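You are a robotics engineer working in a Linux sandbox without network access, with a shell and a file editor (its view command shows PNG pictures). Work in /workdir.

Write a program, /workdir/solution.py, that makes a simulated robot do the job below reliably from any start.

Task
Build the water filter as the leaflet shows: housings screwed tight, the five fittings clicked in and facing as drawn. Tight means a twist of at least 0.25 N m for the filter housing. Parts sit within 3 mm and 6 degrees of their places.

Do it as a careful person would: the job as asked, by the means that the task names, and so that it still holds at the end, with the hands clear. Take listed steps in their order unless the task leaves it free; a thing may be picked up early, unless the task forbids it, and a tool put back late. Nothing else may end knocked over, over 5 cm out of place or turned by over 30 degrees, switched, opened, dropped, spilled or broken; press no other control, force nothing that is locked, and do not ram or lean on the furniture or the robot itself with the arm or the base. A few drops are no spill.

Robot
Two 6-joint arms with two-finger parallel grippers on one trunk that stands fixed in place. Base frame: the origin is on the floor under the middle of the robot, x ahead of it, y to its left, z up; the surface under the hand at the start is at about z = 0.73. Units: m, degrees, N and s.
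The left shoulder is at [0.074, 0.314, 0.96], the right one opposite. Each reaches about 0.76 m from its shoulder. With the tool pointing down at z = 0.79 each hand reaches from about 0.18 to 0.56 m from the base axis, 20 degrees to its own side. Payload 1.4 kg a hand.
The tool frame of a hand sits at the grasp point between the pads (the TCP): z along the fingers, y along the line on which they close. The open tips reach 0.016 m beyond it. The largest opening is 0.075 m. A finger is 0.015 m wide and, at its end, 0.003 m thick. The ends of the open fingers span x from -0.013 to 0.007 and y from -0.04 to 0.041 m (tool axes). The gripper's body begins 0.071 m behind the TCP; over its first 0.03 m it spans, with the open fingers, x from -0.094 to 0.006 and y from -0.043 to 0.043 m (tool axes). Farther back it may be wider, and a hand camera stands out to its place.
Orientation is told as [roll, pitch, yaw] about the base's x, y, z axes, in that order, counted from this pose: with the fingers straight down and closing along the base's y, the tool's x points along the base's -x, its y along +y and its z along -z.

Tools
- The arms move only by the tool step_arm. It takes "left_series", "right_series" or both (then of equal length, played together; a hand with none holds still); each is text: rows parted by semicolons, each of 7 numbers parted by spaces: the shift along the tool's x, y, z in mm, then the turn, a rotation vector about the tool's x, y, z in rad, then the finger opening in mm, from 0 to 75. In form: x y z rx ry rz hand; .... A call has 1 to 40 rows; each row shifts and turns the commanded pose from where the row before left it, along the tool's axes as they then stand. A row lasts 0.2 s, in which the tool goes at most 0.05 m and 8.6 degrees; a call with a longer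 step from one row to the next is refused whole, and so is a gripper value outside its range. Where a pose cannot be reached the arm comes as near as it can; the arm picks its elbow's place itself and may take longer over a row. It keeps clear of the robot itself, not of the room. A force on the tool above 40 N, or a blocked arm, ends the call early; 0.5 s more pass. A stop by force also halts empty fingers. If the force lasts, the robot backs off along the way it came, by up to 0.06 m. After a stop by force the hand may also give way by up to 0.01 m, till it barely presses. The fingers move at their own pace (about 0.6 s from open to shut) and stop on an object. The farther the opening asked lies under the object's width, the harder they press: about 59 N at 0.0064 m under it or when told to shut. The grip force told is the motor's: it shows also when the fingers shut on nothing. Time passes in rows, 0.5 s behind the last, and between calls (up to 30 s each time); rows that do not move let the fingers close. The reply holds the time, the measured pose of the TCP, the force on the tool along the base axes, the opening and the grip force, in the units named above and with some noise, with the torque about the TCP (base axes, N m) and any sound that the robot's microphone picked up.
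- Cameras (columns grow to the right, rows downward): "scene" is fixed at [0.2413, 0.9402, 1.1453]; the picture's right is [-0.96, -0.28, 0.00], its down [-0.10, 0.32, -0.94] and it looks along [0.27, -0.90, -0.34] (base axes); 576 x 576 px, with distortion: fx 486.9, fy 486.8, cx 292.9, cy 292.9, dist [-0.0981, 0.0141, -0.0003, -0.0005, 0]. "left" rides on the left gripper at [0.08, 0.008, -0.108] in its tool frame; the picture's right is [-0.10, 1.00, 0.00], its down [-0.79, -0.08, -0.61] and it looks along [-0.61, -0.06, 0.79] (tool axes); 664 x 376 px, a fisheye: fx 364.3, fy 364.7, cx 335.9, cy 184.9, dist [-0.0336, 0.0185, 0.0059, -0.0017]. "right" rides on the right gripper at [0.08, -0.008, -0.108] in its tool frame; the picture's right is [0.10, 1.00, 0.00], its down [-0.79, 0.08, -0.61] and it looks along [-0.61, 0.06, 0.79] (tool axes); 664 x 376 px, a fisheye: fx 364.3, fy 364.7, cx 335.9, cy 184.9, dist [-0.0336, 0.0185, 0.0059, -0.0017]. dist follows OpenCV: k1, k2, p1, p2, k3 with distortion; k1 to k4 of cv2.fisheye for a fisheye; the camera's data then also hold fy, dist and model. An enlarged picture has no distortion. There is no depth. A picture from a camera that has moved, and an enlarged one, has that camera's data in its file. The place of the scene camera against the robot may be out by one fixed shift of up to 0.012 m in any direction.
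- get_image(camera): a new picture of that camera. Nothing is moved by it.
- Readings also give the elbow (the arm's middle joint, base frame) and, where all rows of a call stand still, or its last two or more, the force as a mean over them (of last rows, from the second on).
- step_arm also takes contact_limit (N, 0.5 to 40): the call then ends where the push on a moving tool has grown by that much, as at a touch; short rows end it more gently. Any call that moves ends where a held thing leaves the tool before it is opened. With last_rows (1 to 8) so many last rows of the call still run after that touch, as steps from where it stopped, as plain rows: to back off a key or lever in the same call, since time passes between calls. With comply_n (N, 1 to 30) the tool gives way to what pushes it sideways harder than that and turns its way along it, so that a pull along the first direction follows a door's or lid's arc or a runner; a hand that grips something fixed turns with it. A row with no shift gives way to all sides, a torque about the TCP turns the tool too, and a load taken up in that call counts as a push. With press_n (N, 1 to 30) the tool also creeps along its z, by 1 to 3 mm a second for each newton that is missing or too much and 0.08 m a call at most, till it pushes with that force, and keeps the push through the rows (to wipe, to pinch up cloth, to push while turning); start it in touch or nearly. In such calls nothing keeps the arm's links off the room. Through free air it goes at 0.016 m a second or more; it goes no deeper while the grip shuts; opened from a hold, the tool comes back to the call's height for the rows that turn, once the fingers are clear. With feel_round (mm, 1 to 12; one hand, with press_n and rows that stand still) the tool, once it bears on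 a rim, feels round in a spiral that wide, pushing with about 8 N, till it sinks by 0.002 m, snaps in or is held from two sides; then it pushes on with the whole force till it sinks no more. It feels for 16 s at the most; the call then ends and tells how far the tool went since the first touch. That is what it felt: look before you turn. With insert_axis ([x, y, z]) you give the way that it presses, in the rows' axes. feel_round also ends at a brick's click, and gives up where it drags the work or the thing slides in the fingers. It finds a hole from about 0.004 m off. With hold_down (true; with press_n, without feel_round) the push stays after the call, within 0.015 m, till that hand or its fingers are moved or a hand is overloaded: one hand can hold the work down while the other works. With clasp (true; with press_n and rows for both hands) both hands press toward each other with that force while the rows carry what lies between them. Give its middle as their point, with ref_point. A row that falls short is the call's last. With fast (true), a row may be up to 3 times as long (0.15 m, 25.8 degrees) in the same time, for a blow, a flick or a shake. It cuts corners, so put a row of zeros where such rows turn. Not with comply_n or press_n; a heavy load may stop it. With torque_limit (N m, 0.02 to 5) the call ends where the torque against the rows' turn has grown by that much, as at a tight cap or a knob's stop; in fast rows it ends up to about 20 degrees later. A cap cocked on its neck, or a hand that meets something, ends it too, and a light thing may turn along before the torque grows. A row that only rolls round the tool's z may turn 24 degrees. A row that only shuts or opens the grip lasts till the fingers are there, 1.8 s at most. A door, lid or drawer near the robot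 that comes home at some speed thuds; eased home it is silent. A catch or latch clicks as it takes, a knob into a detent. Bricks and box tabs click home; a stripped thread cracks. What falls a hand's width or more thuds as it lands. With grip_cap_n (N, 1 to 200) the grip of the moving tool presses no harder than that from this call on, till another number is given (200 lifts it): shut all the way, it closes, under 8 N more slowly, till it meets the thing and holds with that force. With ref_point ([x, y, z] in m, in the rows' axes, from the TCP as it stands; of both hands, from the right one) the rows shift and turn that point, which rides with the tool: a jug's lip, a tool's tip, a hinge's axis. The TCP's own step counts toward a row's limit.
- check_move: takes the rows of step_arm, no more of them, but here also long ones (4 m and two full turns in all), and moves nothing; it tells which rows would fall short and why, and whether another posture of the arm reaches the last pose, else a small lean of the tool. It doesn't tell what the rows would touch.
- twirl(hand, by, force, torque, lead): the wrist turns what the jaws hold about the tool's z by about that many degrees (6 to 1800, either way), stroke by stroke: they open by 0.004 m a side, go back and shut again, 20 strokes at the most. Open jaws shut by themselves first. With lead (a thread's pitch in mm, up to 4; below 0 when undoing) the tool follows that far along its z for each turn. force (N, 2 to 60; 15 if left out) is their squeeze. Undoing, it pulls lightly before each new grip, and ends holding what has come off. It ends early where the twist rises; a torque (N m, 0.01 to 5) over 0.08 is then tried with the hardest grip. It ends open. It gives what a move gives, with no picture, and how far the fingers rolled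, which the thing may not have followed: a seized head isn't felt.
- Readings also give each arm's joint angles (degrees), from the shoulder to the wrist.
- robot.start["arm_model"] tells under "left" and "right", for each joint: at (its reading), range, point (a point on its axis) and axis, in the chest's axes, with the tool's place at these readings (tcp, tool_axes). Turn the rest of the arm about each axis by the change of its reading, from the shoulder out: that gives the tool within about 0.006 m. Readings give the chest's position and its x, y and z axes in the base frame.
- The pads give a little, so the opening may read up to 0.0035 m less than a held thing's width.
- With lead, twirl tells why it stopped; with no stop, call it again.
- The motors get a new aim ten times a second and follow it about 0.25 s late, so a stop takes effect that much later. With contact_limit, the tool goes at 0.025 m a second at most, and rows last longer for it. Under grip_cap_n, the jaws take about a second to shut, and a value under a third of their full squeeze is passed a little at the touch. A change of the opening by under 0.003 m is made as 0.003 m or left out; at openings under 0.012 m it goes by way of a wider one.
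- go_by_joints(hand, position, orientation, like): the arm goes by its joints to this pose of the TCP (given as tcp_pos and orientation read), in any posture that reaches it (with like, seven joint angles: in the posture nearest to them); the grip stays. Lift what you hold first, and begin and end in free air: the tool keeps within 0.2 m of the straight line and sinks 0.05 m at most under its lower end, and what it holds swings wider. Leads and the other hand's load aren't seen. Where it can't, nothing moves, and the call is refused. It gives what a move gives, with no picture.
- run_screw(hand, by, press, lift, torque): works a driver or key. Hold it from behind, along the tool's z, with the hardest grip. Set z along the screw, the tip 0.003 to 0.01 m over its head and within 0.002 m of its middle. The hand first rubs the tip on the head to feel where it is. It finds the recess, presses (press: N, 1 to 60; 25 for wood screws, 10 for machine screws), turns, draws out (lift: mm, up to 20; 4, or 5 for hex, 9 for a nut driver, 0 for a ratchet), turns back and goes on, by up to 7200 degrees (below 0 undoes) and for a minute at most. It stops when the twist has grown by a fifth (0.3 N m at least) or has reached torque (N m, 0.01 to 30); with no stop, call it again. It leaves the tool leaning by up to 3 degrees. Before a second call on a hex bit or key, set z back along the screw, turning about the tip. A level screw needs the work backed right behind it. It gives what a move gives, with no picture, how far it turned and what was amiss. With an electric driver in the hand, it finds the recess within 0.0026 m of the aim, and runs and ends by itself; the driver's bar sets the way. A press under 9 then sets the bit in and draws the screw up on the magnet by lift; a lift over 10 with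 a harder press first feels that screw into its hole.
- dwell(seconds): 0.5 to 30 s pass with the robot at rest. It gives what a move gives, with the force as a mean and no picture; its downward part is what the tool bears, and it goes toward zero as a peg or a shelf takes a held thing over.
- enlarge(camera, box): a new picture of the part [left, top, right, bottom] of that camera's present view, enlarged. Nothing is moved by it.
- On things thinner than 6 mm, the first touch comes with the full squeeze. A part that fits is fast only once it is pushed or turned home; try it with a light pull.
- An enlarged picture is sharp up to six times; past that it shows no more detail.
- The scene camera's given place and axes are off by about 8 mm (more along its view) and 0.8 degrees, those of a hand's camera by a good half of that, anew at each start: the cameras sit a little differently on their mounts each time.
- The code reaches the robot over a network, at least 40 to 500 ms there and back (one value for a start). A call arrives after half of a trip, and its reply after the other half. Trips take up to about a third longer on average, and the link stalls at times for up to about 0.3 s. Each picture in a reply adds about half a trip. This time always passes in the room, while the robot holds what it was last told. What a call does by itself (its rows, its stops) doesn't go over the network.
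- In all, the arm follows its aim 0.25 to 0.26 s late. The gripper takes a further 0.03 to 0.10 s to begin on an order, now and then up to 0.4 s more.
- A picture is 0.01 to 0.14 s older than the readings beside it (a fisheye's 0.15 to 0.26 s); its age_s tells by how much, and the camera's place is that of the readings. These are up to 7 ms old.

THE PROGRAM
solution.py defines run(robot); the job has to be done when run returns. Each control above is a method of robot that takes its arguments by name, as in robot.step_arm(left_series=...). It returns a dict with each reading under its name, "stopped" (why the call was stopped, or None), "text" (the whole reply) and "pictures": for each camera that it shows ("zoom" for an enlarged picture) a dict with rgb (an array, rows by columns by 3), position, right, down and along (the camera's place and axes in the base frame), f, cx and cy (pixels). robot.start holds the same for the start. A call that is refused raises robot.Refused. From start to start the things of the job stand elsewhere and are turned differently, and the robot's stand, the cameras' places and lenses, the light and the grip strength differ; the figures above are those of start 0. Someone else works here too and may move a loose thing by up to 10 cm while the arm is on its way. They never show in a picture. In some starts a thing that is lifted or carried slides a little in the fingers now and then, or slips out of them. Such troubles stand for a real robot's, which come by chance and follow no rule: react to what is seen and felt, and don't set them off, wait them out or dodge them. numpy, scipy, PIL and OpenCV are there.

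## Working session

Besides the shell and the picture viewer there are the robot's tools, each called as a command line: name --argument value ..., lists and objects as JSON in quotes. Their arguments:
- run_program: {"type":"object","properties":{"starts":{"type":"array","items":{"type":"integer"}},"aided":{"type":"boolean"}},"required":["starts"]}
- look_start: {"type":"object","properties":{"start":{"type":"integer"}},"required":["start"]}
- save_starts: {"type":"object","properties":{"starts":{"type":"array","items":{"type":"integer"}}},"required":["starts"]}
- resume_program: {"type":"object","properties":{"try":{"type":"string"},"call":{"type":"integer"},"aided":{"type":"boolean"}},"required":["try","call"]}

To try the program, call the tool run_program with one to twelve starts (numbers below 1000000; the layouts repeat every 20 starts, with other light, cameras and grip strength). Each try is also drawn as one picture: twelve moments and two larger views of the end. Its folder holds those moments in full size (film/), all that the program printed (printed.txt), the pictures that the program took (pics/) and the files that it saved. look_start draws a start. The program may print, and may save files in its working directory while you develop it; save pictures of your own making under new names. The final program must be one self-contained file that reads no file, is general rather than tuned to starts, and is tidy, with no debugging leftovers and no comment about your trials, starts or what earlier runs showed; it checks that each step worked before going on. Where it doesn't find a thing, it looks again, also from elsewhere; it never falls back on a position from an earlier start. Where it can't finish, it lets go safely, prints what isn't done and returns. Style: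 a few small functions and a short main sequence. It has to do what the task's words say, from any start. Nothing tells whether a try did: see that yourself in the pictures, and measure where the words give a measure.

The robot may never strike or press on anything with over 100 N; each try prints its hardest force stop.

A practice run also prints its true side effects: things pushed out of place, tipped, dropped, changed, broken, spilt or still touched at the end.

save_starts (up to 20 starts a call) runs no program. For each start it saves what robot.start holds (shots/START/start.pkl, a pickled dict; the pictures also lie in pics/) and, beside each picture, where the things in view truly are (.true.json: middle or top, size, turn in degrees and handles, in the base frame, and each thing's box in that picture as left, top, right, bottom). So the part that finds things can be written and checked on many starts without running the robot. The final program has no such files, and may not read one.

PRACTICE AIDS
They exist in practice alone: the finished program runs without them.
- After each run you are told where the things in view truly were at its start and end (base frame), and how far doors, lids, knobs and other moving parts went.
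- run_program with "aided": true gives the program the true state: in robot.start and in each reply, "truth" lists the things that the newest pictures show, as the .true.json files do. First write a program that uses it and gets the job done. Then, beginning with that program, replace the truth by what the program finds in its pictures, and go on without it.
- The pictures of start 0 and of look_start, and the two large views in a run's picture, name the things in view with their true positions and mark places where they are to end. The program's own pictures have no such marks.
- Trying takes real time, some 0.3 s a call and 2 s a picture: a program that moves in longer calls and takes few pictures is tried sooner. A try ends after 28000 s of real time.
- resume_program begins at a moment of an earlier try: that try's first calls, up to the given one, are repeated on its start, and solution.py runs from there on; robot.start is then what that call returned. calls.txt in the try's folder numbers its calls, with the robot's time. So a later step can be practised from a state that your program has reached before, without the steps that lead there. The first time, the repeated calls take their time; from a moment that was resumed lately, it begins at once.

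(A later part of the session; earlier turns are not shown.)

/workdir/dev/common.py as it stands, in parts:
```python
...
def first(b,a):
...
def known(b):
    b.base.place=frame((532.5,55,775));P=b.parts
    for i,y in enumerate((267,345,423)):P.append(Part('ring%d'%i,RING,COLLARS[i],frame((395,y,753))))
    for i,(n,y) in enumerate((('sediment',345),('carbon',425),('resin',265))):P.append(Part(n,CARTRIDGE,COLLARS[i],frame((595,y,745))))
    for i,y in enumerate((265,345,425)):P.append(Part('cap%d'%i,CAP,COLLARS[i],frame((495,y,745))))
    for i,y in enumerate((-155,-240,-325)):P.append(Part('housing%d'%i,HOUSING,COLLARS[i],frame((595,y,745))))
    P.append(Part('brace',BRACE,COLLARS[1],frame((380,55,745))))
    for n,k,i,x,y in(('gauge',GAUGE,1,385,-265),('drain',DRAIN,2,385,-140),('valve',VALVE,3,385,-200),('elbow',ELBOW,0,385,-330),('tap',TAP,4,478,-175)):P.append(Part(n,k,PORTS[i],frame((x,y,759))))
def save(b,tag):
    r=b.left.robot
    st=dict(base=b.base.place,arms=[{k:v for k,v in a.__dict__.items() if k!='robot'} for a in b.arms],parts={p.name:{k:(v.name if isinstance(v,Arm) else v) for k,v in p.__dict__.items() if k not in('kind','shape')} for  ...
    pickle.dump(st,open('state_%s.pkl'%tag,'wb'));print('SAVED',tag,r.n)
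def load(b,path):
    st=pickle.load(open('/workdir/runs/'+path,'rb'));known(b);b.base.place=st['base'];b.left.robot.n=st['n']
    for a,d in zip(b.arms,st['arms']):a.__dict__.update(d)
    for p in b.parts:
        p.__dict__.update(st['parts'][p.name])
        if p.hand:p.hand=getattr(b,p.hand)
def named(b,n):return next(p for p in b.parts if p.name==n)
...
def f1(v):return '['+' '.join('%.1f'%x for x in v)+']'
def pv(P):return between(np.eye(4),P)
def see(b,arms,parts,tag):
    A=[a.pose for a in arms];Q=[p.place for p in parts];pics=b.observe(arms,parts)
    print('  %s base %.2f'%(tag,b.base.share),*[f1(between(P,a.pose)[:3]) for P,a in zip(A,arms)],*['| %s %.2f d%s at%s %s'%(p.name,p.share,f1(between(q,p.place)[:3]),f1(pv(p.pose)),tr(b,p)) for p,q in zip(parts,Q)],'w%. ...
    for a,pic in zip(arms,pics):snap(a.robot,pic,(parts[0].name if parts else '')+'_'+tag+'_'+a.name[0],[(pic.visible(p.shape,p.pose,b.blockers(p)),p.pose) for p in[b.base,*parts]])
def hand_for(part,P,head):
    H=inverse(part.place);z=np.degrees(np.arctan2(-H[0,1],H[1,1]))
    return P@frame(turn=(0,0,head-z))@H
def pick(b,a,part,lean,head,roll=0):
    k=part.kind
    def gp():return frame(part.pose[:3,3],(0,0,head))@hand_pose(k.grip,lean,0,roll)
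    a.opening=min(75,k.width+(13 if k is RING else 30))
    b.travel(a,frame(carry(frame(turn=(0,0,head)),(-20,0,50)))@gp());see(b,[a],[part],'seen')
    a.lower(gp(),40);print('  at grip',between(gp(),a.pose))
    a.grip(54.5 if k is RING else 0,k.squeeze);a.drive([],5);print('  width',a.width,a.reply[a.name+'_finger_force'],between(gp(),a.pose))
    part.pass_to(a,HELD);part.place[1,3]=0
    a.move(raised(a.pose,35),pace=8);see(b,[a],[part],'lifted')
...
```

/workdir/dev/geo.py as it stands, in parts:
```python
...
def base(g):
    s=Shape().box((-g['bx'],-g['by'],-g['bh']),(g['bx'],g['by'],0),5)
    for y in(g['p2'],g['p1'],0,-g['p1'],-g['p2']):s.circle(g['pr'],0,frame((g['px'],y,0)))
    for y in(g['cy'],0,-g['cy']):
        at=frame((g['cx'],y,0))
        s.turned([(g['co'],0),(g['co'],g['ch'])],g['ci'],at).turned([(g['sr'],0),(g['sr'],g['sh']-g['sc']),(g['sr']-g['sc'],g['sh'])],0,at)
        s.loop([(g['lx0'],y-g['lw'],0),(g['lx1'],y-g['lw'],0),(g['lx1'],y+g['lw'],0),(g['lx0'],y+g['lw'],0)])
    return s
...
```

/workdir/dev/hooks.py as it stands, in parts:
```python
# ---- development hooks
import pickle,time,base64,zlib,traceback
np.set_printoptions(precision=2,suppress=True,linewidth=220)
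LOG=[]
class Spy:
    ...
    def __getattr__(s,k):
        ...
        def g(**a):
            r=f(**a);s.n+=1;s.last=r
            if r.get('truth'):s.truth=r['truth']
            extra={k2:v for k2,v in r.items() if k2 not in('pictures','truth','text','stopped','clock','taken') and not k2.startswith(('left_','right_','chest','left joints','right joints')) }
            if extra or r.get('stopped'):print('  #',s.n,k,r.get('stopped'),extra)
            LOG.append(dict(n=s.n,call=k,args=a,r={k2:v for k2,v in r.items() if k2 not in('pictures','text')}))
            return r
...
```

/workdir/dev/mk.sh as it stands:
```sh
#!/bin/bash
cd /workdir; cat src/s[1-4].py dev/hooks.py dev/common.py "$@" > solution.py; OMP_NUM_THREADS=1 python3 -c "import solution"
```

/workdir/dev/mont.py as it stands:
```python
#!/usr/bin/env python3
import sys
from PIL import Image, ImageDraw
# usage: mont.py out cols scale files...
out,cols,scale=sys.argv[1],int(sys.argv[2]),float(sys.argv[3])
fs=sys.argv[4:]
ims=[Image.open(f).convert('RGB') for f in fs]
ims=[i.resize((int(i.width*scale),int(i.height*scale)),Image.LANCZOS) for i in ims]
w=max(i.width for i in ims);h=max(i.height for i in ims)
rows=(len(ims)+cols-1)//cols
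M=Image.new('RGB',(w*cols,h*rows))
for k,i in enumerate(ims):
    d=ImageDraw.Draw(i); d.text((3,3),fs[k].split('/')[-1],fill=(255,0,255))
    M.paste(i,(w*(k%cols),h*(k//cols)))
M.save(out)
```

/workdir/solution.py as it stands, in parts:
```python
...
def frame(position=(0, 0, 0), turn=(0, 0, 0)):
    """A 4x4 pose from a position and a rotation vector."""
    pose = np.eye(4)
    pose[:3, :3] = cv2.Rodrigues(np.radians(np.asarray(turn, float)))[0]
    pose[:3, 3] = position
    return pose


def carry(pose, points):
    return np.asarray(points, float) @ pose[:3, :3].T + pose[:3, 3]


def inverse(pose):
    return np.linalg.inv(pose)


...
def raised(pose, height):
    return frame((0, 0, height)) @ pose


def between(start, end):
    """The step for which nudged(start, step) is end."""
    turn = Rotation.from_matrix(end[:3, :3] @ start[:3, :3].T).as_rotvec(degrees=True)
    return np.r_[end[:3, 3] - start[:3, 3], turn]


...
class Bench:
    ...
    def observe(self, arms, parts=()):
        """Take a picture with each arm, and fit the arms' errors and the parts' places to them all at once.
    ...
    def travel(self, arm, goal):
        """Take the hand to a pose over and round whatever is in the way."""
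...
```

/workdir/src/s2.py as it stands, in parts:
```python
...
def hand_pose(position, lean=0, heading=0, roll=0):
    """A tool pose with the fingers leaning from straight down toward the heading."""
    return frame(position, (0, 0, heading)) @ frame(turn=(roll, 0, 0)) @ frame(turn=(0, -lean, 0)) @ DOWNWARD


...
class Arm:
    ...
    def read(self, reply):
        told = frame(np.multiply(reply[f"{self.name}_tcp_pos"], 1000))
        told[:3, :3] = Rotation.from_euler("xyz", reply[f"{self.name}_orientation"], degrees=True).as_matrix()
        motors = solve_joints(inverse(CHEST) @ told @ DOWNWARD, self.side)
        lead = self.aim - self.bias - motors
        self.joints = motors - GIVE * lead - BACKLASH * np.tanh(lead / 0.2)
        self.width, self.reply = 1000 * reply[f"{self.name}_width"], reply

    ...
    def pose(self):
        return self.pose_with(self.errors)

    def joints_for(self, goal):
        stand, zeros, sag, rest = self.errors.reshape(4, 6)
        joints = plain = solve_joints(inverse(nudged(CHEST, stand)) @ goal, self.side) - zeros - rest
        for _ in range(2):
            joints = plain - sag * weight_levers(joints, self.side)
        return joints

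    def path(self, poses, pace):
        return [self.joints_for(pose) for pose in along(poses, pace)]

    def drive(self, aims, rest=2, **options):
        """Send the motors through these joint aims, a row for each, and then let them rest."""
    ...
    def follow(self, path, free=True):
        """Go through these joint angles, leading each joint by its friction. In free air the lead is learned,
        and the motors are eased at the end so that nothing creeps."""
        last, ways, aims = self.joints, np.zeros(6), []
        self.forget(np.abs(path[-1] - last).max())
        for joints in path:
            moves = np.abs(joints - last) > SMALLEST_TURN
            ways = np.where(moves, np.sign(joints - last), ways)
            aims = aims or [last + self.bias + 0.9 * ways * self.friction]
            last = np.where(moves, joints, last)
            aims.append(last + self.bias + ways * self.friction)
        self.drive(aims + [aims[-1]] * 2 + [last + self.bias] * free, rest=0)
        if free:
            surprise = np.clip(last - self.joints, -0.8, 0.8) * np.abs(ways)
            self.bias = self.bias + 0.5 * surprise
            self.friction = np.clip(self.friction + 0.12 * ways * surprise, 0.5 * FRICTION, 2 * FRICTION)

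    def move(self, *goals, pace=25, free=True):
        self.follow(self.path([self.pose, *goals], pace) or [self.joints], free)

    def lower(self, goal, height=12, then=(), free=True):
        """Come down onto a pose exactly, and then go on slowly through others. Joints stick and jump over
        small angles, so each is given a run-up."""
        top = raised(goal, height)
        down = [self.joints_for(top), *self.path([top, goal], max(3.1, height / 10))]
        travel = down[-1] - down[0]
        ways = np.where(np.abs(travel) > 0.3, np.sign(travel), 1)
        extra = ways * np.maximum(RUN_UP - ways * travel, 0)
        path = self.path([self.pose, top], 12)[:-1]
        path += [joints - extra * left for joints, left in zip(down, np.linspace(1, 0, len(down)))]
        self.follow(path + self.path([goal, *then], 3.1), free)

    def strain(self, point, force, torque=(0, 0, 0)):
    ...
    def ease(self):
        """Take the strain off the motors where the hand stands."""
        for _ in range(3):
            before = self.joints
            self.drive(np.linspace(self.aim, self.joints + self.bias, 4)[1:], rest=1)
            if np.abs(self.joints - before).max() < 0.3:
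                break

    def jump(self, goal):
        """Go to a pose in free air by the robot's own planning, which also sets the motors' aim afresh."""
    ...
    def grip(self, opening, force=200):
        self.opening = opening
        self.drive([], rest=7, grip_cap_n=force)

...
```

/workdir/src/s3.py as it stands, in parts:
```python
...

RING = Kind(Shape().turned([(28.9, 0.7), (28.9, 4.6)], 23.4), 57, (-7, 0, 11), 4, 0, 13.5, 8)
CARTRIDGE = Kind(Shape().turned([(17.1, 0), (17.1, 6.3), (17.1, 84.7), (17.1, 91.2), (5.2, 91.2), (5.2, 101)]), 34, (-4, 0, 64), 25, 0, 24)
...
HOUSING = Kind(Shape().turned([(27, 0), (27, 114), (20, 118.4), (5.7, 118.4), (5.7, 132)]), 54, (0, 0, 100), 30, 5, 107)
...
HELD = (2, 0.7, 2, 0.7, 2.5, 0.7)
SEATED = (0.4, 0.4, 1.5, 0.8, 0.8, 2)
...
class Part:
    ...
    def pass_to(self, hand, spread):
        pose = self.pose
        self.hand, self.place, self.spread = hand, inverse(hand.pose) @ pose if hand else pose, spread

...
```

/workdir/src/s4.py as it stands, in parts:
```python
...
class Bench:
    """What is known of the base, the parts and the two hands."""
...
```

View /tmp/m.png

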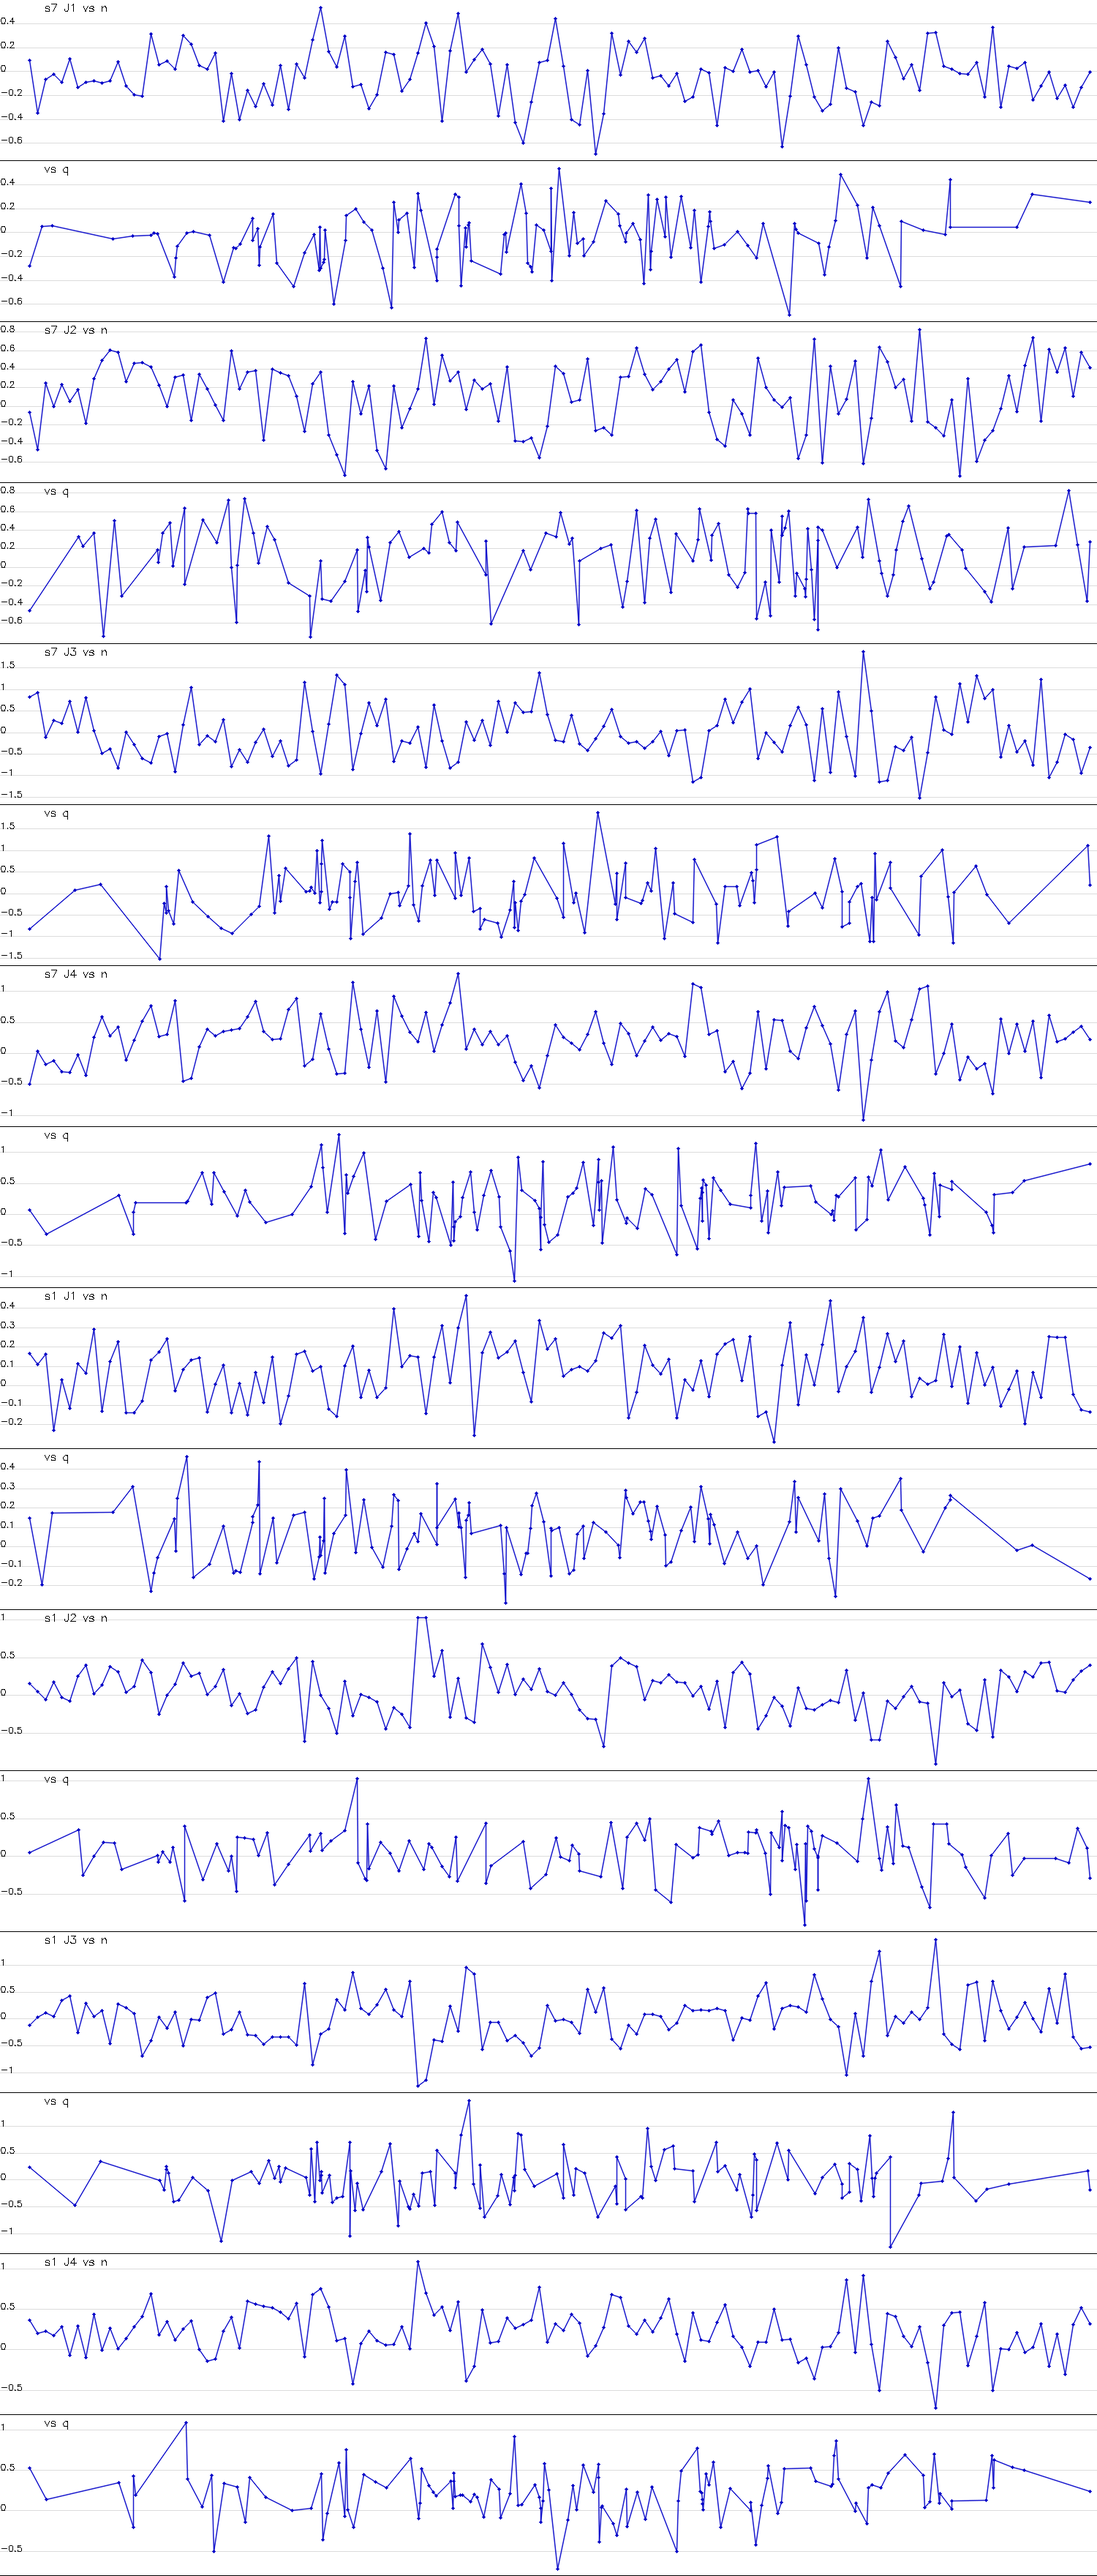

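```bash
cd /workdir && cat > dev/e10.py <<'E'
def run(robot):
    robot=Spy(robot)
    try:
        b=Bench(robot);known(b);a=b.left
        G=hand_pose((500,150,900),30,-15);a.jump(G)
        def st(*rows):
            r=robot.step_arm(left_series=';'.join('%g %g %g 0 0 0 75'%tuple(x) for x in rows));return np.array(r['left_tcp_pos'])*1000,r
        d=np.array([3,3,3.]);Z=(0,0,0)
        def test(name,f,n=10):
            E=np.array([f() for _ in range(n)]);print(name,'sd',E.std(0).ravel(),'mean',(E.mean(0)-ref).ravel())
        st(-5*d);ref=st(*[d]*5,Z,Z)[0]
        test('one call',lambda:st(-5*d,Z,*[d]*5,Z,Z)[0])
        test('two calls',lambda:(st(-5*d),st(*[d]*5,Z,Z))[1][0])
        test('long',lambda:st(-5*d,-5*d,-5*d,Z,5*d,5*d,*[d]*5,Z,Z)[0])
        test('slow',lambda:st(-5*d,Z,*[d/3]*15,Z,Z)[0])
        test('jitter',lambda:st(-5*d,Z,*[d]*5,*[(.1,0,0),(-.1,0,0)]*8)[0])
        for k in range(2):
            st(-5*d,Z,*[d]*5,Z,Z)
            print('zero',*[f1(st(Z,Z)[0]-ref) for _ in range(6)])
            print('tiny',*[f1(st((.1*(-1)**i,0,0),Z)[0]-ref) for i in range(8)])
            print('there+back',*[f1(st(-d/3,d/3,Z)[0]-ref) for i in range(8)])
        print(st(Z,Z)[1]['text'])
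    except Exception:traceback.print_exc()
E
dev/mk.sh dev/e10.py
```

```text
(no output)
```

run_program --starts '[7]' --aided true

```text
start 7: the program ran to its end; ended at 238 s after 111 calls; force stops 0; side effects: none; picture: runs/022_start7/film.png
truly, at the start (base frame, m): sealing ring middle [0.395, 0.267, 0.755], turned -90.0 degrees; sediment cartridge middle [0.595, 0.345, 0.796], turned -90.0 degrees; centring cap middle [0.495, 0.265, 0.752], turned -90.0 degrees; sealing ring middle [0.395, 0.345, 0.755], turned -90.0 degrees; carbon cartridge middle [0.595, 0.425, 0.796], turned -90.0 degrees; centring cap middle [0.495, 0.345, 0.752], turned -90.0 degrees; sealing ring middle [0.395, 0.423, 0.755], turned -90.0 degrees; resin cartridge middle [0.595, 0.265, 0.796], turned -90.0 degrees; centring cap middle [0.495, 0.425, 0.752], turned -90.0 degrees; top brace middle [0.38, 0.055, 0.751], turned -90.0 degrees; filter housing middle [0.595, -0.155, 0.811], turned -90.0 degrees; filter housing middle [0.595, -0.24, 0.811], turned -90.0 degrees; filter housing middle [0.595, -0.325, 0.811], turned -90.0 degrees; inlet elbow middle [0.385, -0.32, 0.77], turned -90.0 degrees; pressure gauge middle [0.385, -0.265, 0.766], turned -90.0 degrees; drain stopper middle [0.385, -0.14, 0.763], turned -90.0 degrees
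truly, at the end (base frame, m): sealing ring middle [0.395, 0.267, 0.755], turned -90.0 degrees; sediment cartridge middle [0.595, 0.345, 0.796], turned -90.0 degrees; centring cap middle [0.495, 0.265, 0.752], turned -90.0 degrees; sealing ring middle [0.395, 0.345, 0.755], turned -90.0 degrees; carbon cartridge middle [0.595, 0.425, 0.796], turned -90.0 degrees; centring cap middle [0.495, 0.345, 0.752], turned -90.0 degrees; sealing ring middle [0.395, 0.423, 0.755], turned -90.0 degrees; resin cartridge middle [0.595, 0.265, 0.796], turned -90.0 degrees; centring cap middle [0.495, 0.425, 0.752], turned -90.0 degrees; top brace middle [0.38, 0.055, 0.751], turned -90.0 degrees; filter housing middle [0.595, -0.155, 0.811], turned -90.0 degrees; filter housing middle [0.595, -0.24, 0.811], turned -90.0 degrees; filter housing middle [0.595, -0.325, 0.811], turned -90.0 degrees; inlet elbow middle [0.385, -0.32, 0.77], turned -90.0 degrees; pressure gauge middle [0.385, -0.265, 0.766], turned -90.0 degrees; drain stopper middle [0.385, -0.14, 0.763], turned -90.0 degrees
one call sd [0.82 0.38 1.37] mean [ 0.14 -0.52 -1.21]
two calls sd [0.54 0.49 0.82] mean [-0.07 -0.07 -2.3 ]
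long sd [0.88 0.5  0.58] mean [-0.94  0.3  -7.44]
slow sd [0.44 0.62 1.04] mean [-0.77  0.15 -6.65]
jitter sd [0.61 0.47 0.68] mean [-0.58  1.09 -5.85]
zero [-0.4 -0.3 -4.5] [-0.4 -0.3 -4.5] [-0.4 -0.2 -4.6] [-0.5 -0.1 -4.6] [-0.5 -0.1 -4.7] [-0.5 0.0 -4.7]
tiny [-0.8 0.1 -5.3] [-0.6 1.1 -5.3] [-0.6 1.2 -5.3] [-0.6 1.2 -5.4] [-0.3 1.6 -5.6] [-0.3 1.6 -5.5] [-0.3 1.6 -5.5] [-0.3 1.7 -5.5]
there+back [-0.4 1.4 -5.5] [-0.4 1.1 -5.5] [-0.3 1.3 -5.5] [-0.3 1.3 -5.5] [-0.3 1.5 -5.5] [-0.4 1.3 -5.5] [-0.4 1.6 -5.5] [-0.4 1.5 -5.4]
zero [0.0 0.6 -3.8] [0.0 0.6 -3.8] [0.0 0.7 -3.9] [0.0 0.7 -3.9] [-0.1 0.8 -3.9] [-0.1 0.8 -4.0]
tiny [-0.1 0.9 -4.0] [-0.1 1.0 -4.0] [0.0 0.8 -4.0] [-0.1 0.8 -4.0] [-0.5 1.4 -4.7] [-0.5 1.5 -4.7] [-0.5 1.8 -4.7] [-0.5 1.8 -4.7]
there+back [-0.6 1.6 -4.8] [-0.5 1.9 -4.7] [-0.5 1.9 -4.7] [-1.4 1.8 -5.7] [-1.4 2.0 -5.7] [-1.4 1.8 -5.8] [-1.4 1.8 -5.8] [-1.3 1.9 -5.7]
clock: 237.8
left_tcp_pos: [0.5029, 0.1485, 0.8976]
left_orientation: [-0.1, -30.0, -14.8]
left_ft_force: [1.5, -0.9, 0.4]
left_mean force: [1.29, -0.79, -0.09]
left_moment: [0.03, 0.05, -0.01]
left_width: 0.0751
left_finger_force: 0.1
left_joint angles: [19.3, 27.7, 0.0, 91.2, 31.2, 92.1, 3.9]
left_elbow: [0.1948, 0.2532, 1.1941]
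right_tcp_pos: [0.293, -0.4165, 0.9694]
right_orientation: [-0.6, 0.2, -0.2]
right_ft_force: [0.6, 0.7, -0.8]
right_mean force: [-0.14, 0.04, 0.22]
right_moment: [0.01, 0.01, -0.01]
right_width: 0.0751
right_finger_force: 0.1
right_joint angles: [-22.5, 6.1, 0.0, 100.6, 73.2, 90.6, -22.3]
right_elbow: [0.1039, -0.3179, 1.2229]
left joints allow a turn about the tool's z of: [120.0, -110.0]
chest position: [-0.0001, -0.0003, 0.9599]
chest axes: [[1.0, 0.0, 0.0], [0.0, 1.0, 0.0], [0.0, 0.0, 1.0]]
```

```bash
cd /workdir
python3 - <<'E'
s=open('src/s2.py').read()
s=s.replace("self.bias = self.bias + 0.5 * surprise","self.bias = self.bias + 0.25 * surprise")
s=s.replace("self.friction + 0.12 * ways","self.friction + 0.06 * ways")
s=s.replace('''    def lower(self, goal, height=12, then=(), free=True):
        """Come down onto a pose exactly, and then go on slowly through others. Joints stick and jump over
        small angles, so each is given a run-up."""
''','''    def lower(self, goal, height=12):
        """Come down onto a pose in free air. Joints stick and jump over small angles, so each is given a run-up."""
''')
s=s.replace('''        self.follow(path + self.path([goal, *then], 3.1), free)
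''','''        self.follow(path)

    def settle(self, goal, allowed, height=12):
        """Come down onto a pose again and again, till the hand stops within the allowed distances of it."""
        for attempt in range(10):
            self.lower(goal, 10 if attempt else height)
            if np.linalg.norm(between(goal, self.pose)[:3] / allowed) < 1 + attempt / 8:
                break
        print('     settle',attempt,f1(between(goal, self.pose)[:3]))
''')
open('src/s2.py','w').write(s)
s=open('src/s3.py').read()
s=s.replace("57, (-7, 0, 11), 4, 0, 13.5, 8)","5, (-5, 26, 17.5), 20, 0, 13.5, 8)")
open('src/s3.py','w').write(s)
E
cat > dev/steps.py <<'E'
def pick(b,a,part,lean,head,roll=0):
    k=part.kind
    def gp():return frame(part.pose[:3,3],(0,0,head))@hand_pose(k.grip,lean,0,roll)
    a.opening=min(75,k.width+(13 if k is RING else 30))
    b.travel(a,frame(carry(frame(turn=(0,0,head)),(-20,0,50)))@gp());b.observe([a],[part])
    a.settle(gp(),(2.5,2,1 if k is RING else 3),40)
    a.grip(0,k.squeeze);a.drive([],3)
    part.pass_to(a,(2,.7,2,3,3,3) if k is RING else HELD)
    if k is not RING:part.place[1,3]=0
    a.move(raised(a.pose,35),pace=8);see(b,[a],[part],'lifted')
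def release(b,a,part):
    k=part.kind;a.ease();part.pass_to(None,SEATED);a.grip(min(75,k.width+12))
    a.move(raised(a.pose,45),pace=8);part.place=raised(b.base.pose@part.socket,k.seat);see(b,[a],[part],'placed');save(b,part.name)
def place_ring(b,a,part,head):
    S=b.base.pose@part.socket@frame(turn=(0,0,head));m=13.5
    at=lambda x,y,z,t:hand_for(part,S@frame((x,y-22.85,z),(t,0,0))@frame((0,23.7,0)),0)
    b.travel(a,at(0,-7,m+18,20))
    for t in range(5):
        b.observe([a],[part]);a.settle(at(0,-7,m-6,20),(1,2.5,1.5),22)
        a.move(at(0,9,m-6,20),pace=3,free=False)
        p=-carry(inverse(part.place),(3.8,0,18.2))[2]
        a.move(at(0,9,m-.5+p-47.4*np.sin(np.radians(8)),9),pace=3,free=False);b.observe([a],[part]);o=pv(inverse(S)@part.pose);print('  level',f1(o[:4]),'%.2f p%.1f'%(part.share,p))
        if o[1]>.2 and abs(o[0])<1.8:break
        a.move(at(0,-3,m+8,12),at(0,-7,m+18,20),pace=6)
    release(b,a,part)
def place(b,a,part,head,under=(),eyes=()):
    k=part.kind
    S=b.base.pose@part.socket
    def at(z):return hand_for(part,frame(np.r_[carry(under[0].pose,(0,0,100))[:2] if under else S[:2,3],S[2,3]+z]),head)
    b.travel(a,frame((-40*(not under),0,0))@at(k.mouth+22));b.observe([a,*eyes],[part,*under])
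    a.lower(at(k.mouth+8),14)
    for t in range(8):
        b.observe([a,*eyes],[part,*under]);a.settle(at(k.mouth+3),(.8,.8,2))
        a.move(raised(a.pose,-9),pace=2.5,free=False);Q=part.pose;print('  try',f1(between(at(k.mouth),a.pose)[:3]),a.reply[a.name+'_ft_force'])
        if Q[2,3]<S[2,3]+k.mouth-3:break
        a.move(at(k.mouth+8),pace=4)
    a.move(at(k.seat-3),pace=3,free=False);print('  down',f1(between(at(k.seat),a.pose)[:3]),a.reply[a.name+'_ft_force'])
    release(b,a,part)
E
cat > dev/e11.py <<'E'
def run(robot):
    robot=Spy(robot)
    try:
        b=Bench(robot);known(b);a=b.left;first(b,a)
        for g in(hand_pose((440,50,880),10,20),hand_pose((480,55,870),35,-35)):b.travel(a,g);b.observe([a])
        for i,(part,lean,head) in enumerate(zip(b.parts[:9],[28,30,36]*3,[-18,-25,-32]*3)):
            pick(b,a,part,lean,0)
            if i<3:place_ring(b,a,part,head)
            else:place(b,a,part,head,[b.parts[i-3]] if i>5 else [])
    except Exception:traceback.print_exc()
    pickle.dump(LOG,open('log.pkl','wb'))
E
python3 - <<'E'
s=open('/workdir/dev/common.py').read()
s=s[:s.index('def pick(')]
open('/workdir/dev/common.py','w').write(s)
s=open('/workdir/dev/hooks.py').read()
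s=s.replace("'left joints','right joints'","'left joints','right joints'")
# keep the tool reply short: full log goes to a file
s+='''
import builtins
_OUT=open('out.txt','w') if not os.path.exists('solution.py') or not os.path.exists('src') else None
def print(*a,**k):
    if _OUT:builtins.print(*a,file=_OUT,flush=True)
    else:builtins.print(*a,**k)
'''
s=s.replace("import pickle,","import os,pickle,")
open('/workdir/dev/hooks.py','w').write(s)
E
dev/mk.sh dev/steps.py dev/e11.py; ls
```

```text
dev
pics
runs
shots
solution.py
src
start0
```

run_program --starts '[7]' --aided true

```text
start 7: the program ran to its end; ended at 496 s after 220 calls; force stops 0; side effects: none; picture: runs/023_start7/film.png
truly, at the start (base frame, m): sealing ring middle [0.395, 0.267, 0.755], turned -90.0 degrees; sediment cartridge middle [0.595, 0.345, 0.796], turned -90.0 degrees; centring cap middle [0.495, 0.265, 0.752], turned -90.0 degrees; sealing ring middle [0.395, 0.345, 0.755], turned -90.0 degrees; carbon cartridge middle [0.595, 0.425, 0.796], turned -90.0 degrees; centring cap middle [0.495, 0.345, 0.752], turned -90.0 degrees; sealing ring middle [0.395, 0.423, 0.755], turned -90.0 degrees; resin cartridge middle [0.595, 0.265, 0.796], turned -90.0 degrees; centring cap middle [0.495, 0.425, 0.752], turned -90.0 degrees; top brace middle [0.38, 0.055, 0.751], turned -90.0 degrees; filter housing middle [0.595, -0.155, 0.811], turned -90.0 degrees; filter housing middle [0.595, -0.24, 0.811], turned -90.0 degrees; filter housing middle [0.595, -0.325, 0.811], turned -90.0 degrees; inlet elbow middle [0.385, -0.32, 0.77], turned -90.0 degrees; pressure gauge middle [0.385, -0.265, 0.766], turned -90.0 degrees; drain stopper middle [0.385, -0.14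, 0.763], turned -90.0 degrees
truly, at the end (base frame, m): sealing ring middle [0.568, 0.141, 0.777], turned -111.0 degrees; sediment cartridge middle [0.567, 0.139, 0.826], turned -108.0 degrees; centring cap middle [0.568, 0.139, 0.874], turned -108.0 degrees; sealing ring middle [0.567, 0.056, 0.777], turned -119.0 degrees; carbon cartridge middle [0.567, 0.056, 0.826], turned -114.0 degrees; centring cap middle [0.567, 0.056, 0.874], turned -115.0 degrees; sealing ring middle [0.567, -0.03, 0.784], turned -123.0 degrees; resin cartridge middle [0.567, -0.03, 0.826], turned -122.0 degrees; centring cap middle [0.567, -0.03, 0.874], turned -122.0 degrees; top brace middle [0.38, 0.055, 0.751], turned -90.0 degrees; filter housing middle [0.595, -0.155, 0.811], turned -90.0 degrees; filter housing middle [0.595, -0.24, 0.811], turned -90.0 degrees; filter housing middle [0.595, -0.325, 0.811], turned -90.0 degrees; inlet elbow middle [0.385, -0.32, 0.77], turned -90.0 degrees; pressure gauge middle [0.385, -0.265, 0.766], turned -90.0 degrees; drain stopper middle [0.385, -0.14, 0.763], turned -90.0 degrees
```

```bash
cd /workdir && cut -c1-150 runs/023_start7/out.txt | grep -v "^SAVED [rs]" | tr '\n' '~' | sed 's/~     settle/ S/g; s/~  try/ try/g' | tr '~' '\n'
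```

```text
mount 1.00 [ 4.67  3.93 -6.91 -0.16  0.08 -0.05]
first 0.85 S 2 [-0.2 0.3 -0.3]
  lifted base 0.92 [-0.3 1.1 0.1] | ring0 0.78 d[-0.0 -0.1 -0.8] at[394.1 266.8 789.6 -1.0 0.1 -0.1] T394,267,792/-93.0/1 w4.4 S 2 [-0.2 1.4 0.2]
  level [-1.0 1.2 12.8 7.8] 0.76 p1.4
  placed base 0.94 [-0.2 -0.7 -0.1] | ring0 0.56 d[-0.1 0.7 -3.1] at[566.9 140.7 771.9 -0.9 -0.3 0.0] T568,141,777/-111.0/0 w17.3 S 2 [-2.3 0.9 -0.2]
  lifted base 0.89 [-0.1 -1.0 0.1] | ring1 0.81 d[0.6 -0.0 -1.7] at[395.5 345.7 792.0 -1.5 -0.5 -0.4] T396,345,794/-94.0/1 w4.8 S 0 [-0.3 0.5 -0.3]
  level [-0.6 0.5 12.9 7.5] 0.68 p1.2
  placed base 0.94 [-0.0 2.5 -0.5] | ring1 0.46 d[-0.2 0.5 -3.6] at[566.8 55.5 771.4 -0.6 -0.4 0.0] T567,56,777/-119.0/0 w16.7 S 3 [0.2 -0.1 -0.4]
  lifted base 0.89 [-0.3 -1.2 -0.0] | ring2 0.81 d[0.4 0.2 -1.2] at[393.2 423.4 791.7 0.6 0.1 -0.6] T395,422,793/-90.0/1 w4.1 S 3 [0.0 -0.2 -1.5]
  level [-1.7 1.0 11.6 10.2] 0.78 p1.2
  placed base 0.88 [0.1 0.6 0.2] | ring2 0.68 d[-0.1 0.0 1.6] at[566.9 -30.0 776.6 -0.2 0.2 0.0] T567,-30,785/-124.0/11 w17.0 S 3 [-1.0 1.4 -1.3]
  lifted base 1.00 [0.2 -0.9 0.2] | sediment 0.83 d[-1.3 0.1 -0.9] at[594.4 345.7 777.8 -0.0 -1.0 -0.1] T595,345,828/-90.0/0 w33.0 S 7 [-0.1 0.9 -0.5] try [1.1 1.4 -7.5] [0.7, -0.2, 0.7]
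  down [0.8 -0.1 1.4] [3.3, 0.0, 5.2]
  placed base 0.88 [0.1 0.2 0.2] | sediment 0.86 d[0.4 -0.2 0.4] at[567.4 139.8 775.4 0.0 -0.2 -0.1] T568,140,826/-108.0/0 w45.9 S 0 [0.3 1.0 0.9]
  lifted base 0.97 [-0.0 0.9 -0.2] | carbon 0.78 d[-1.3 -0.0 -0.4] at[592.7 424.3 776.3 -0.4 -0.6 0.2] T593,424,826/-90.0/1 w33.0 S 5 [0.9 0.4 -1.4] try [-0.4 0.1 -9.2] [0.0, -1.6, 0.6]
  down [0.5 -0.9 1.5] [2.0, -0.5, 3.9]
  placed base 0.93 [-0.2 0.6 0.0] | carbon 0.88 d[0.2 0.1 0.6] at[567.2 55.1 775.6 -0.3 -0.3 0.0] T567,55,826/-115.0/0 w46.2
SAVED carbon 122 S 2 [0.9 0.1 -0.2]
  lifted base 0.94 [-0.3 0.7 0.2] | resin 0.84 d[-1.1 -0.0 -0.3] at[591.7 264.3 775.5 0.0 -1.0 -0.1] T592,264,826/-90.0/1 w33.0 S 9 [-1.4 -0.7 -1.9] try [1.4 0.4 -5.7] [1.5, 0.0, 0.6]
  down [0.8 -0.7 1.8] [0.9, -1.6, 3.2]
  placed base 0.70 [-1.6 -0.7 -1.7] | resin 0.92 d[0.3 0.0 0.2] at[567.3 -30.0 775.2 -0.5 -0.5 0.0] T567,-30,826/-122.0/0 w46.2 S 3 [2.0 -1.4 1.1]
  lifted base 0.87 [-0.2 -0.1 0.2] | cap0 0.92 d[-1.0 -0.1 0.5] at[498.0 264.3 779.7 0.1 -0.2 0.0] T497,264,788/-90.0/0 w38.8 S 2 [-0.5 -0.3 -1.7] try [0.3 -0.3 -7.6] [-0.1, 0.2, 1.7]
  down [1.9 0.4 -0.0] [6.9, -2.6, 1.7]
  placed base 0.95 [-0.5 -0.4 0.2] | cap0 0.91 d[0.2 -0.5 1.2] at[567.2 139.5 867.7 0.1 -0.0 -0.0] T568,139,874/-108.0/0 w51.7
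SAVED cap0 174 S 0 [-0.6 1.8 1.1]
  lifted base 0.85 [-0.0 -1.6 -0.0] | cap1 0.94 d[-3.0 -0.1 0.8] at[497.6 345.3 779.8 0.1 -0.4 -0.0] T497,345,787/-90.0/0 w38.8 S 1 [-0.2 -0.1 -0.5] try [-0.1 -0.2 -8.4] [1.3, 0.4, 2.1]
  down [2.3 -0.0 0.1] [2.7, -2.0, 3.7]
  placed base 0.95 [-0.1 -1.2 0.3] | cap1 0.87 d[0.5 0.7 0.3] at[567.5 55.7 866.8 -0.5 0.0 0.0] T567,56,874/-115.0/0 w51.7
SAVED cap1 193 S 1 [1.0 2.0 0.7]
  lifted base 0.92 [-0.1 0.9 -0.1] | cap2 0.97 d[-1.1 -0.1 0.1] at[497.6 426.3 778.4 0.1 -0.1 -0.1] T496,426,786/-90.0/0 w38.8 S 7 [-0.0 -0.2 -2.6] try [1.3 -0.6 -6.3] [6.8, -4.1, 0.1]
  down [0.5 -1.2 0.3] [7.4, -4.5, 0.3]
  placed base 0.10 [-0.0 0.2 0.2] | cap2 0.92 d[0.1 -0.2 0.6] at[567.1 -30.2 867.1 -0.0 0.1 -0.0] T567,-30,874/-122.0/0 w51.7
SAVED cap2 220
```

```bash
cd /workdir
cat >> dev/steps.py <<'E'
def watch(b,a,target,lean,head,dist=240):
    H=hand_pose((0,0,0),lean,head);a.opening=75
    b.travel(a,frame(np.array(target)-carry(H@a.mount,(0,0,dist)))@H)
E
cat > dev/e12.py <<'E'
def run(robot):
    robot=Spy(robot)
    try:
        b=Bench(robot);load(b,'023_start7/state_cap2.pkl');l,a=b.arms;HOUSING.grip=(-3,0,95)
        b.travel(l,hand_pose((400,330,950),10,-20))
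        first(b,a)
        for g in(hand_pose((420,-40,900),10,20),hand_pose((450,0,880),40,35)):b.travel(a,g);see(b,[a],[],'cal')
        part=named(b,'housing0');pick(b,a,part,62,0);save(b,'h0')
        S=b.base.pose@part.socket;under=[named(b,n) for n in('sediment','cap0')]
        at=lambda z:hand_for(part,raised(S,z),40)
        print(a.joints_for(at(125)),a.joints_for(at(0)))
        watch(b,l,carry(S,(0,0,60)),28,-50);see(b,[l],under,'watch')
        b.travel(a,at(128));see(b,[a,l],[part,*under],'above')
        a.settle(at(112),(1.5,1.5,3),16);see(b,[a,l],[part,*under],'hover')
        a.move(at(60),pace=5);see(b,[a,l],[part],'half');print(a.reply['right_ft_force'])
        watch(b,l,carry(S,(0,0,25)),28,-50)
        a.settle(at(22),(1,1,2),30);see(b,[a,l],[part],'low');save(b,'low')
        a.settle(at(17),(.8,.8,2));a.move(raised(a.pose,-12),pace=2.5,free=False);see(b,[a,l],[part],'down');print(a.reply['right_ft_force']);save(b,'down')
    except Exception:print(traceback.format_exc())
    pickle.dump(LOG,open('log.pkl','wb'))
E
dev/mk.sh dev/steps.py dev/e12.py; tail -3 runs/023_start7/calls.txt | cut -c1-100
```

```text
218 493.4 s step_arm
219 496.0 s step_arm
220 496.1 s get_image
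```

resume_program --try "023_start7" --call 219 --aided true

```text
start 7: the program ran to its end; ended at 649 s after 64 calls; force stops 0; side effects: wf housing0 is still touched; wf guide0 is still touched; picture: runs/024_start7/film.png
truly, at the start (base frame, m): sealing ring middle [0.395, 0.267, 0.755], turned -90.0 degrees; sediment cartridge middle [0.595, 0.345, 0.796], turned -90.0 degrees; centring cap middle [0.495, 0.265, 0.752], turned -90.0 degrees; sealing ring middle [0.395, 0.345, 0.755], turned -90.0 degrees; carbon cartridge middle [0.595, 0.425, 0.796], turned -90.0 degrees; centring cap middle [0.495, 0.345, 0.752], turned -90.0 degrees; sealing ring middle [0.395, 0.423, 0.755], turned -90.0 degrees; resin cartridge middle [0.595, 0.265, 0.796], turned -90.0 degrees; centring cap middle [0.495, 0.425, 0.752], turned -90.0 degrees; top brace middle [0.38, 0.055, 0.751], turned -90.0 degrees; filter housing middle [0.595, -0.155, 0.811], turned -90.0 degrees; filter housing middle [0.595, -0.24, 0.811], turned -90.0 degrees; filter housing middle [0.595, -0.325, 0.811], turned -90.0 degrees; inlet elbow middle [0.385, -0.32, 0.77], turned -90.0 degrees; pressure gauge middle [0.385, -0.265, 0.766], turned -90.0 degrees; drain stopper middle [0.385, -0.14, 0.763], turned -90.0 degrees
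truly, at the end (base frame, m): sealing ring middle [0.568, 0.141, 0.777], turned -111.0 degrees; sediment cartridge middle [0.567, 0.145, 0.828], turned -99.0 degrees; centring cap middle [0.566, 0.151, 0.876], turned -98.0 degrees; sealing ring middle [0.567, 0.056, 0.777], turned -119.0 degrees; carbon cartridge middle [0.57, 0.052, 0.827], turned -117.0 degrees; centring cap middle [0.573, 0.048, 0.876], turned -119.0 degrees; sealing ring middle [0.567, -0.03, 0.777], turned -123.0 degrees; resin cartridge middle [0.567, -0.03, 0.826], turned -122.0 degrees; centring cap middle [0.567, -0.03, 0.874], turned -122.0 degrees; top brace middle [0.38, 0.055, 0.751], turned -90.0 degrees; filter housing middle [0.572, 0.102, 0.884], turned -59.0 degrees; filter housing middle [0.595, -0.24, 0.811], turned -90.0 degrees; filter housing middle [0.595, -0.325, 0.811], turned -90.0 degrees; inlet elbow middle [0.385, -0.32, 0.77], turned -90.0 degrees; pressure gauge middle [0.385, -0.265, 0.766], turned -90.0 degrees; drain stopper middle [0.385, -0.14, 0.763], turned -90.0 degrees
```

```bash
cd /workdir && cat > dev/o.sh <<'E'
#!/bin/bash
# print the newest run's out.txt compactly
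d=${1:-$(ls -d /workdir/runs/* | tail -1)}; echo $d
cut -c1-${2:-260} $d/out.txt | tr '\n' '~' | sed 's/~     settle/ S/g; s/~  try/ try/g' | tr '~' '\n'
E
chmod +x dev/o.sh; dev/o.sh
```

```text
/workdir/runs/024_start7
mount 1.00 [ 1.72  0.03  1.92  0.29  0.37 -0.15]
first 0.86
  cal base 0.98 [0.7 -2.4 0.5] w75.1
  cal base 0.87 [-0.3 1.4 0.8] w75.1 S 2 [1.8 -0.7 0.5]
  lifted base 0.93 [0.2 2.1 1.3] | housing0 0.88 d[1.3 0.2 -3.2] at[584.7 -161.0 774.1 0.1 3.0 0.1] T590,-161,840/-90.0/1 w53.7
SAVED h0 238
[41.79 48.87 53.2  11.69 92.93  0.17] [ 41.99  55.78  69.58 -11.57  93.1    0.25]
  watch base 0.94 [0.2 -0.0 0.8] | sediment 0.96 d[-0.2 -0.2 0.6] at[567.6 139.6 775.3 0.1 -0.2 -0.0] T567,139,826/-108.0/0 | cap0 0.94 d[0.0 -0.1 -0.1] at[567.2 139.5 867.6 0.3 0.2 -0.0] T568,139,874/-108.0/0 w74.5
  above base 0.24 [2.8 0.0 4.7] [-0.0 -0.0 -0.0] | housing0 0.72 d[4.5 0.1 0.8] at[523.8 126.6 884.3 -1.2 6.4 43.3] T526,132,946/-47.0/7 | sediment 0.43 d[-0.1 0.1 -2.2] at[567.6 139.6 773.2 -0.8 0.2 -0.0] T567,139,826/-108.0/0 | cap0 0.32 d[0.6 0.5 0.9] at[56 S 9 [-23.6 -0.7 -8.8]
  hover base 0.28 [0.1 0.1 -0.0] [0.0 -0.0 -0.0] | housing0 0.76 d[1.4 -0.1 -2.5] at[532.1 133.2 879.1 -1.1 8.2 43.4] T537,140,943/-46.0/7 | sediment 0.37 d[0.3 0.2 0.8] at[567.8 139.9 774.0 -1.5 1.3 -0.1] T571,140,827/-109.0/6 | cap0 0.34 d[0.0 0.0 -0.2] at[5
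  half base 0.32 [1.7 -1.0 -0.4] [-0.0 -0.0 0.0] | housing0 0.46 d[3.0 -2.4 -4.1] at[547.8 152.8 862.4 1.6 0.5 44.2] T540,151,931/-47.0/13 w53.7
[-9.2, -6.2, 10.7] S 9 [-8.4 18.6 21.3]
  low base 0.29 [0.2 0.2 0.2] [0.7 2.1 0.6] | housing0 0.40 d[-2.1 -1.2 1.3] at[563.5 166.4 820.0 3.5 -3.7 45.6] T538,146,901/-45.0/42 w53.4
SAVED low 271 S 9 [27.3 -21.8 0.3]
  down base 0.45 [-3.2 2.4 -6.4] [2.3 -4.6 -2.7] | housing0 0.31 d[-4.0 0.3 2.5] at[612.8 125.0 787.1 -0.5 -8.8 32.2] T572,102,884/-59.0/66 w53.0
[-5.5, -3.1, 7.8]
SAVED down 284
```

```bash
cd /workdir && python3 dev/mont.py /tmp/m.png 2 0.5 runs/024_start7/v*watch*.jpg runs/024_start7/v*above*.jpg runs/024_start7/v*lifted*.jpg; python3 - <<'E'
import pickle
L=pickle.load(open('/workdir/runs/024_start7/log.pkl','rb'))
for e in L:
    if 238<e['n']<248 and e['call']=='step_arm':r=e['r'];print(e['n'],r['clock'],r['right_tcp_pos'],r['right_joint angles'],r['right_ft_force'],r['left_tcp_pos'],r['left_ft_force'],r['stopped'])
E
```

```text
239 534.4 [0.591, -0.1577, 0.8735] [19.9, 33.5, 0.0, 108.6, -23.4, 108.7, 9.1] [-3.1, -0.5, -1.4] [0.5107, 0.2099, 0.8707] [-2.2, -0.3, -0.3] None
241 541.2 [0.5346, 0.1372, 0.9871] [42.7, 46.6, 0.0, 55.1, 19.9, 90.0, 0.0] [-14.7, -11.6, -1.3] [0.537, 0.2448, 0.8753] [1.5, 5.4, -2.7] None
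244 546.2 [0.5394, 0.1422, 0.984] [42.6, 48.2, 0.0, 53.5, 19.4, 89.5, 0.2] [-9.0, -7.0, 1.8] [0.5379, 0.2515, 0.8725] [2.6, 6.5, -3.7] None
245 549.2 [0.5389, 0.1413, 0.984] [42.5, 48.0, 0.0, 53.6, 19.5, 89.2, -0.2] [-12.4, -10.4, 0.9] [0.5374, 0.2507, 0.8725] [3.5, 5.6, -3.1] None
246 552.4 [0.5414, 0.1418, 0.9865] [42.5, 48.3, 0.0, 52.9, 19.4, 89.8, 0.3] [-1.6, -0.1, 7.5] [0.5395, 0.2513, 0.8742] [5.8, 6.7, -3.6] None
247 555.4 [0.542, 0.1419, 0.9863] [42.4, 48.6, 0.0, 52.3, 19.8, 89.4, 0.2] [-5.8, -4.3, 4.8] [0.5397, 0.2517, 0.8741] [5.8, 5.8, -4.5] None
```

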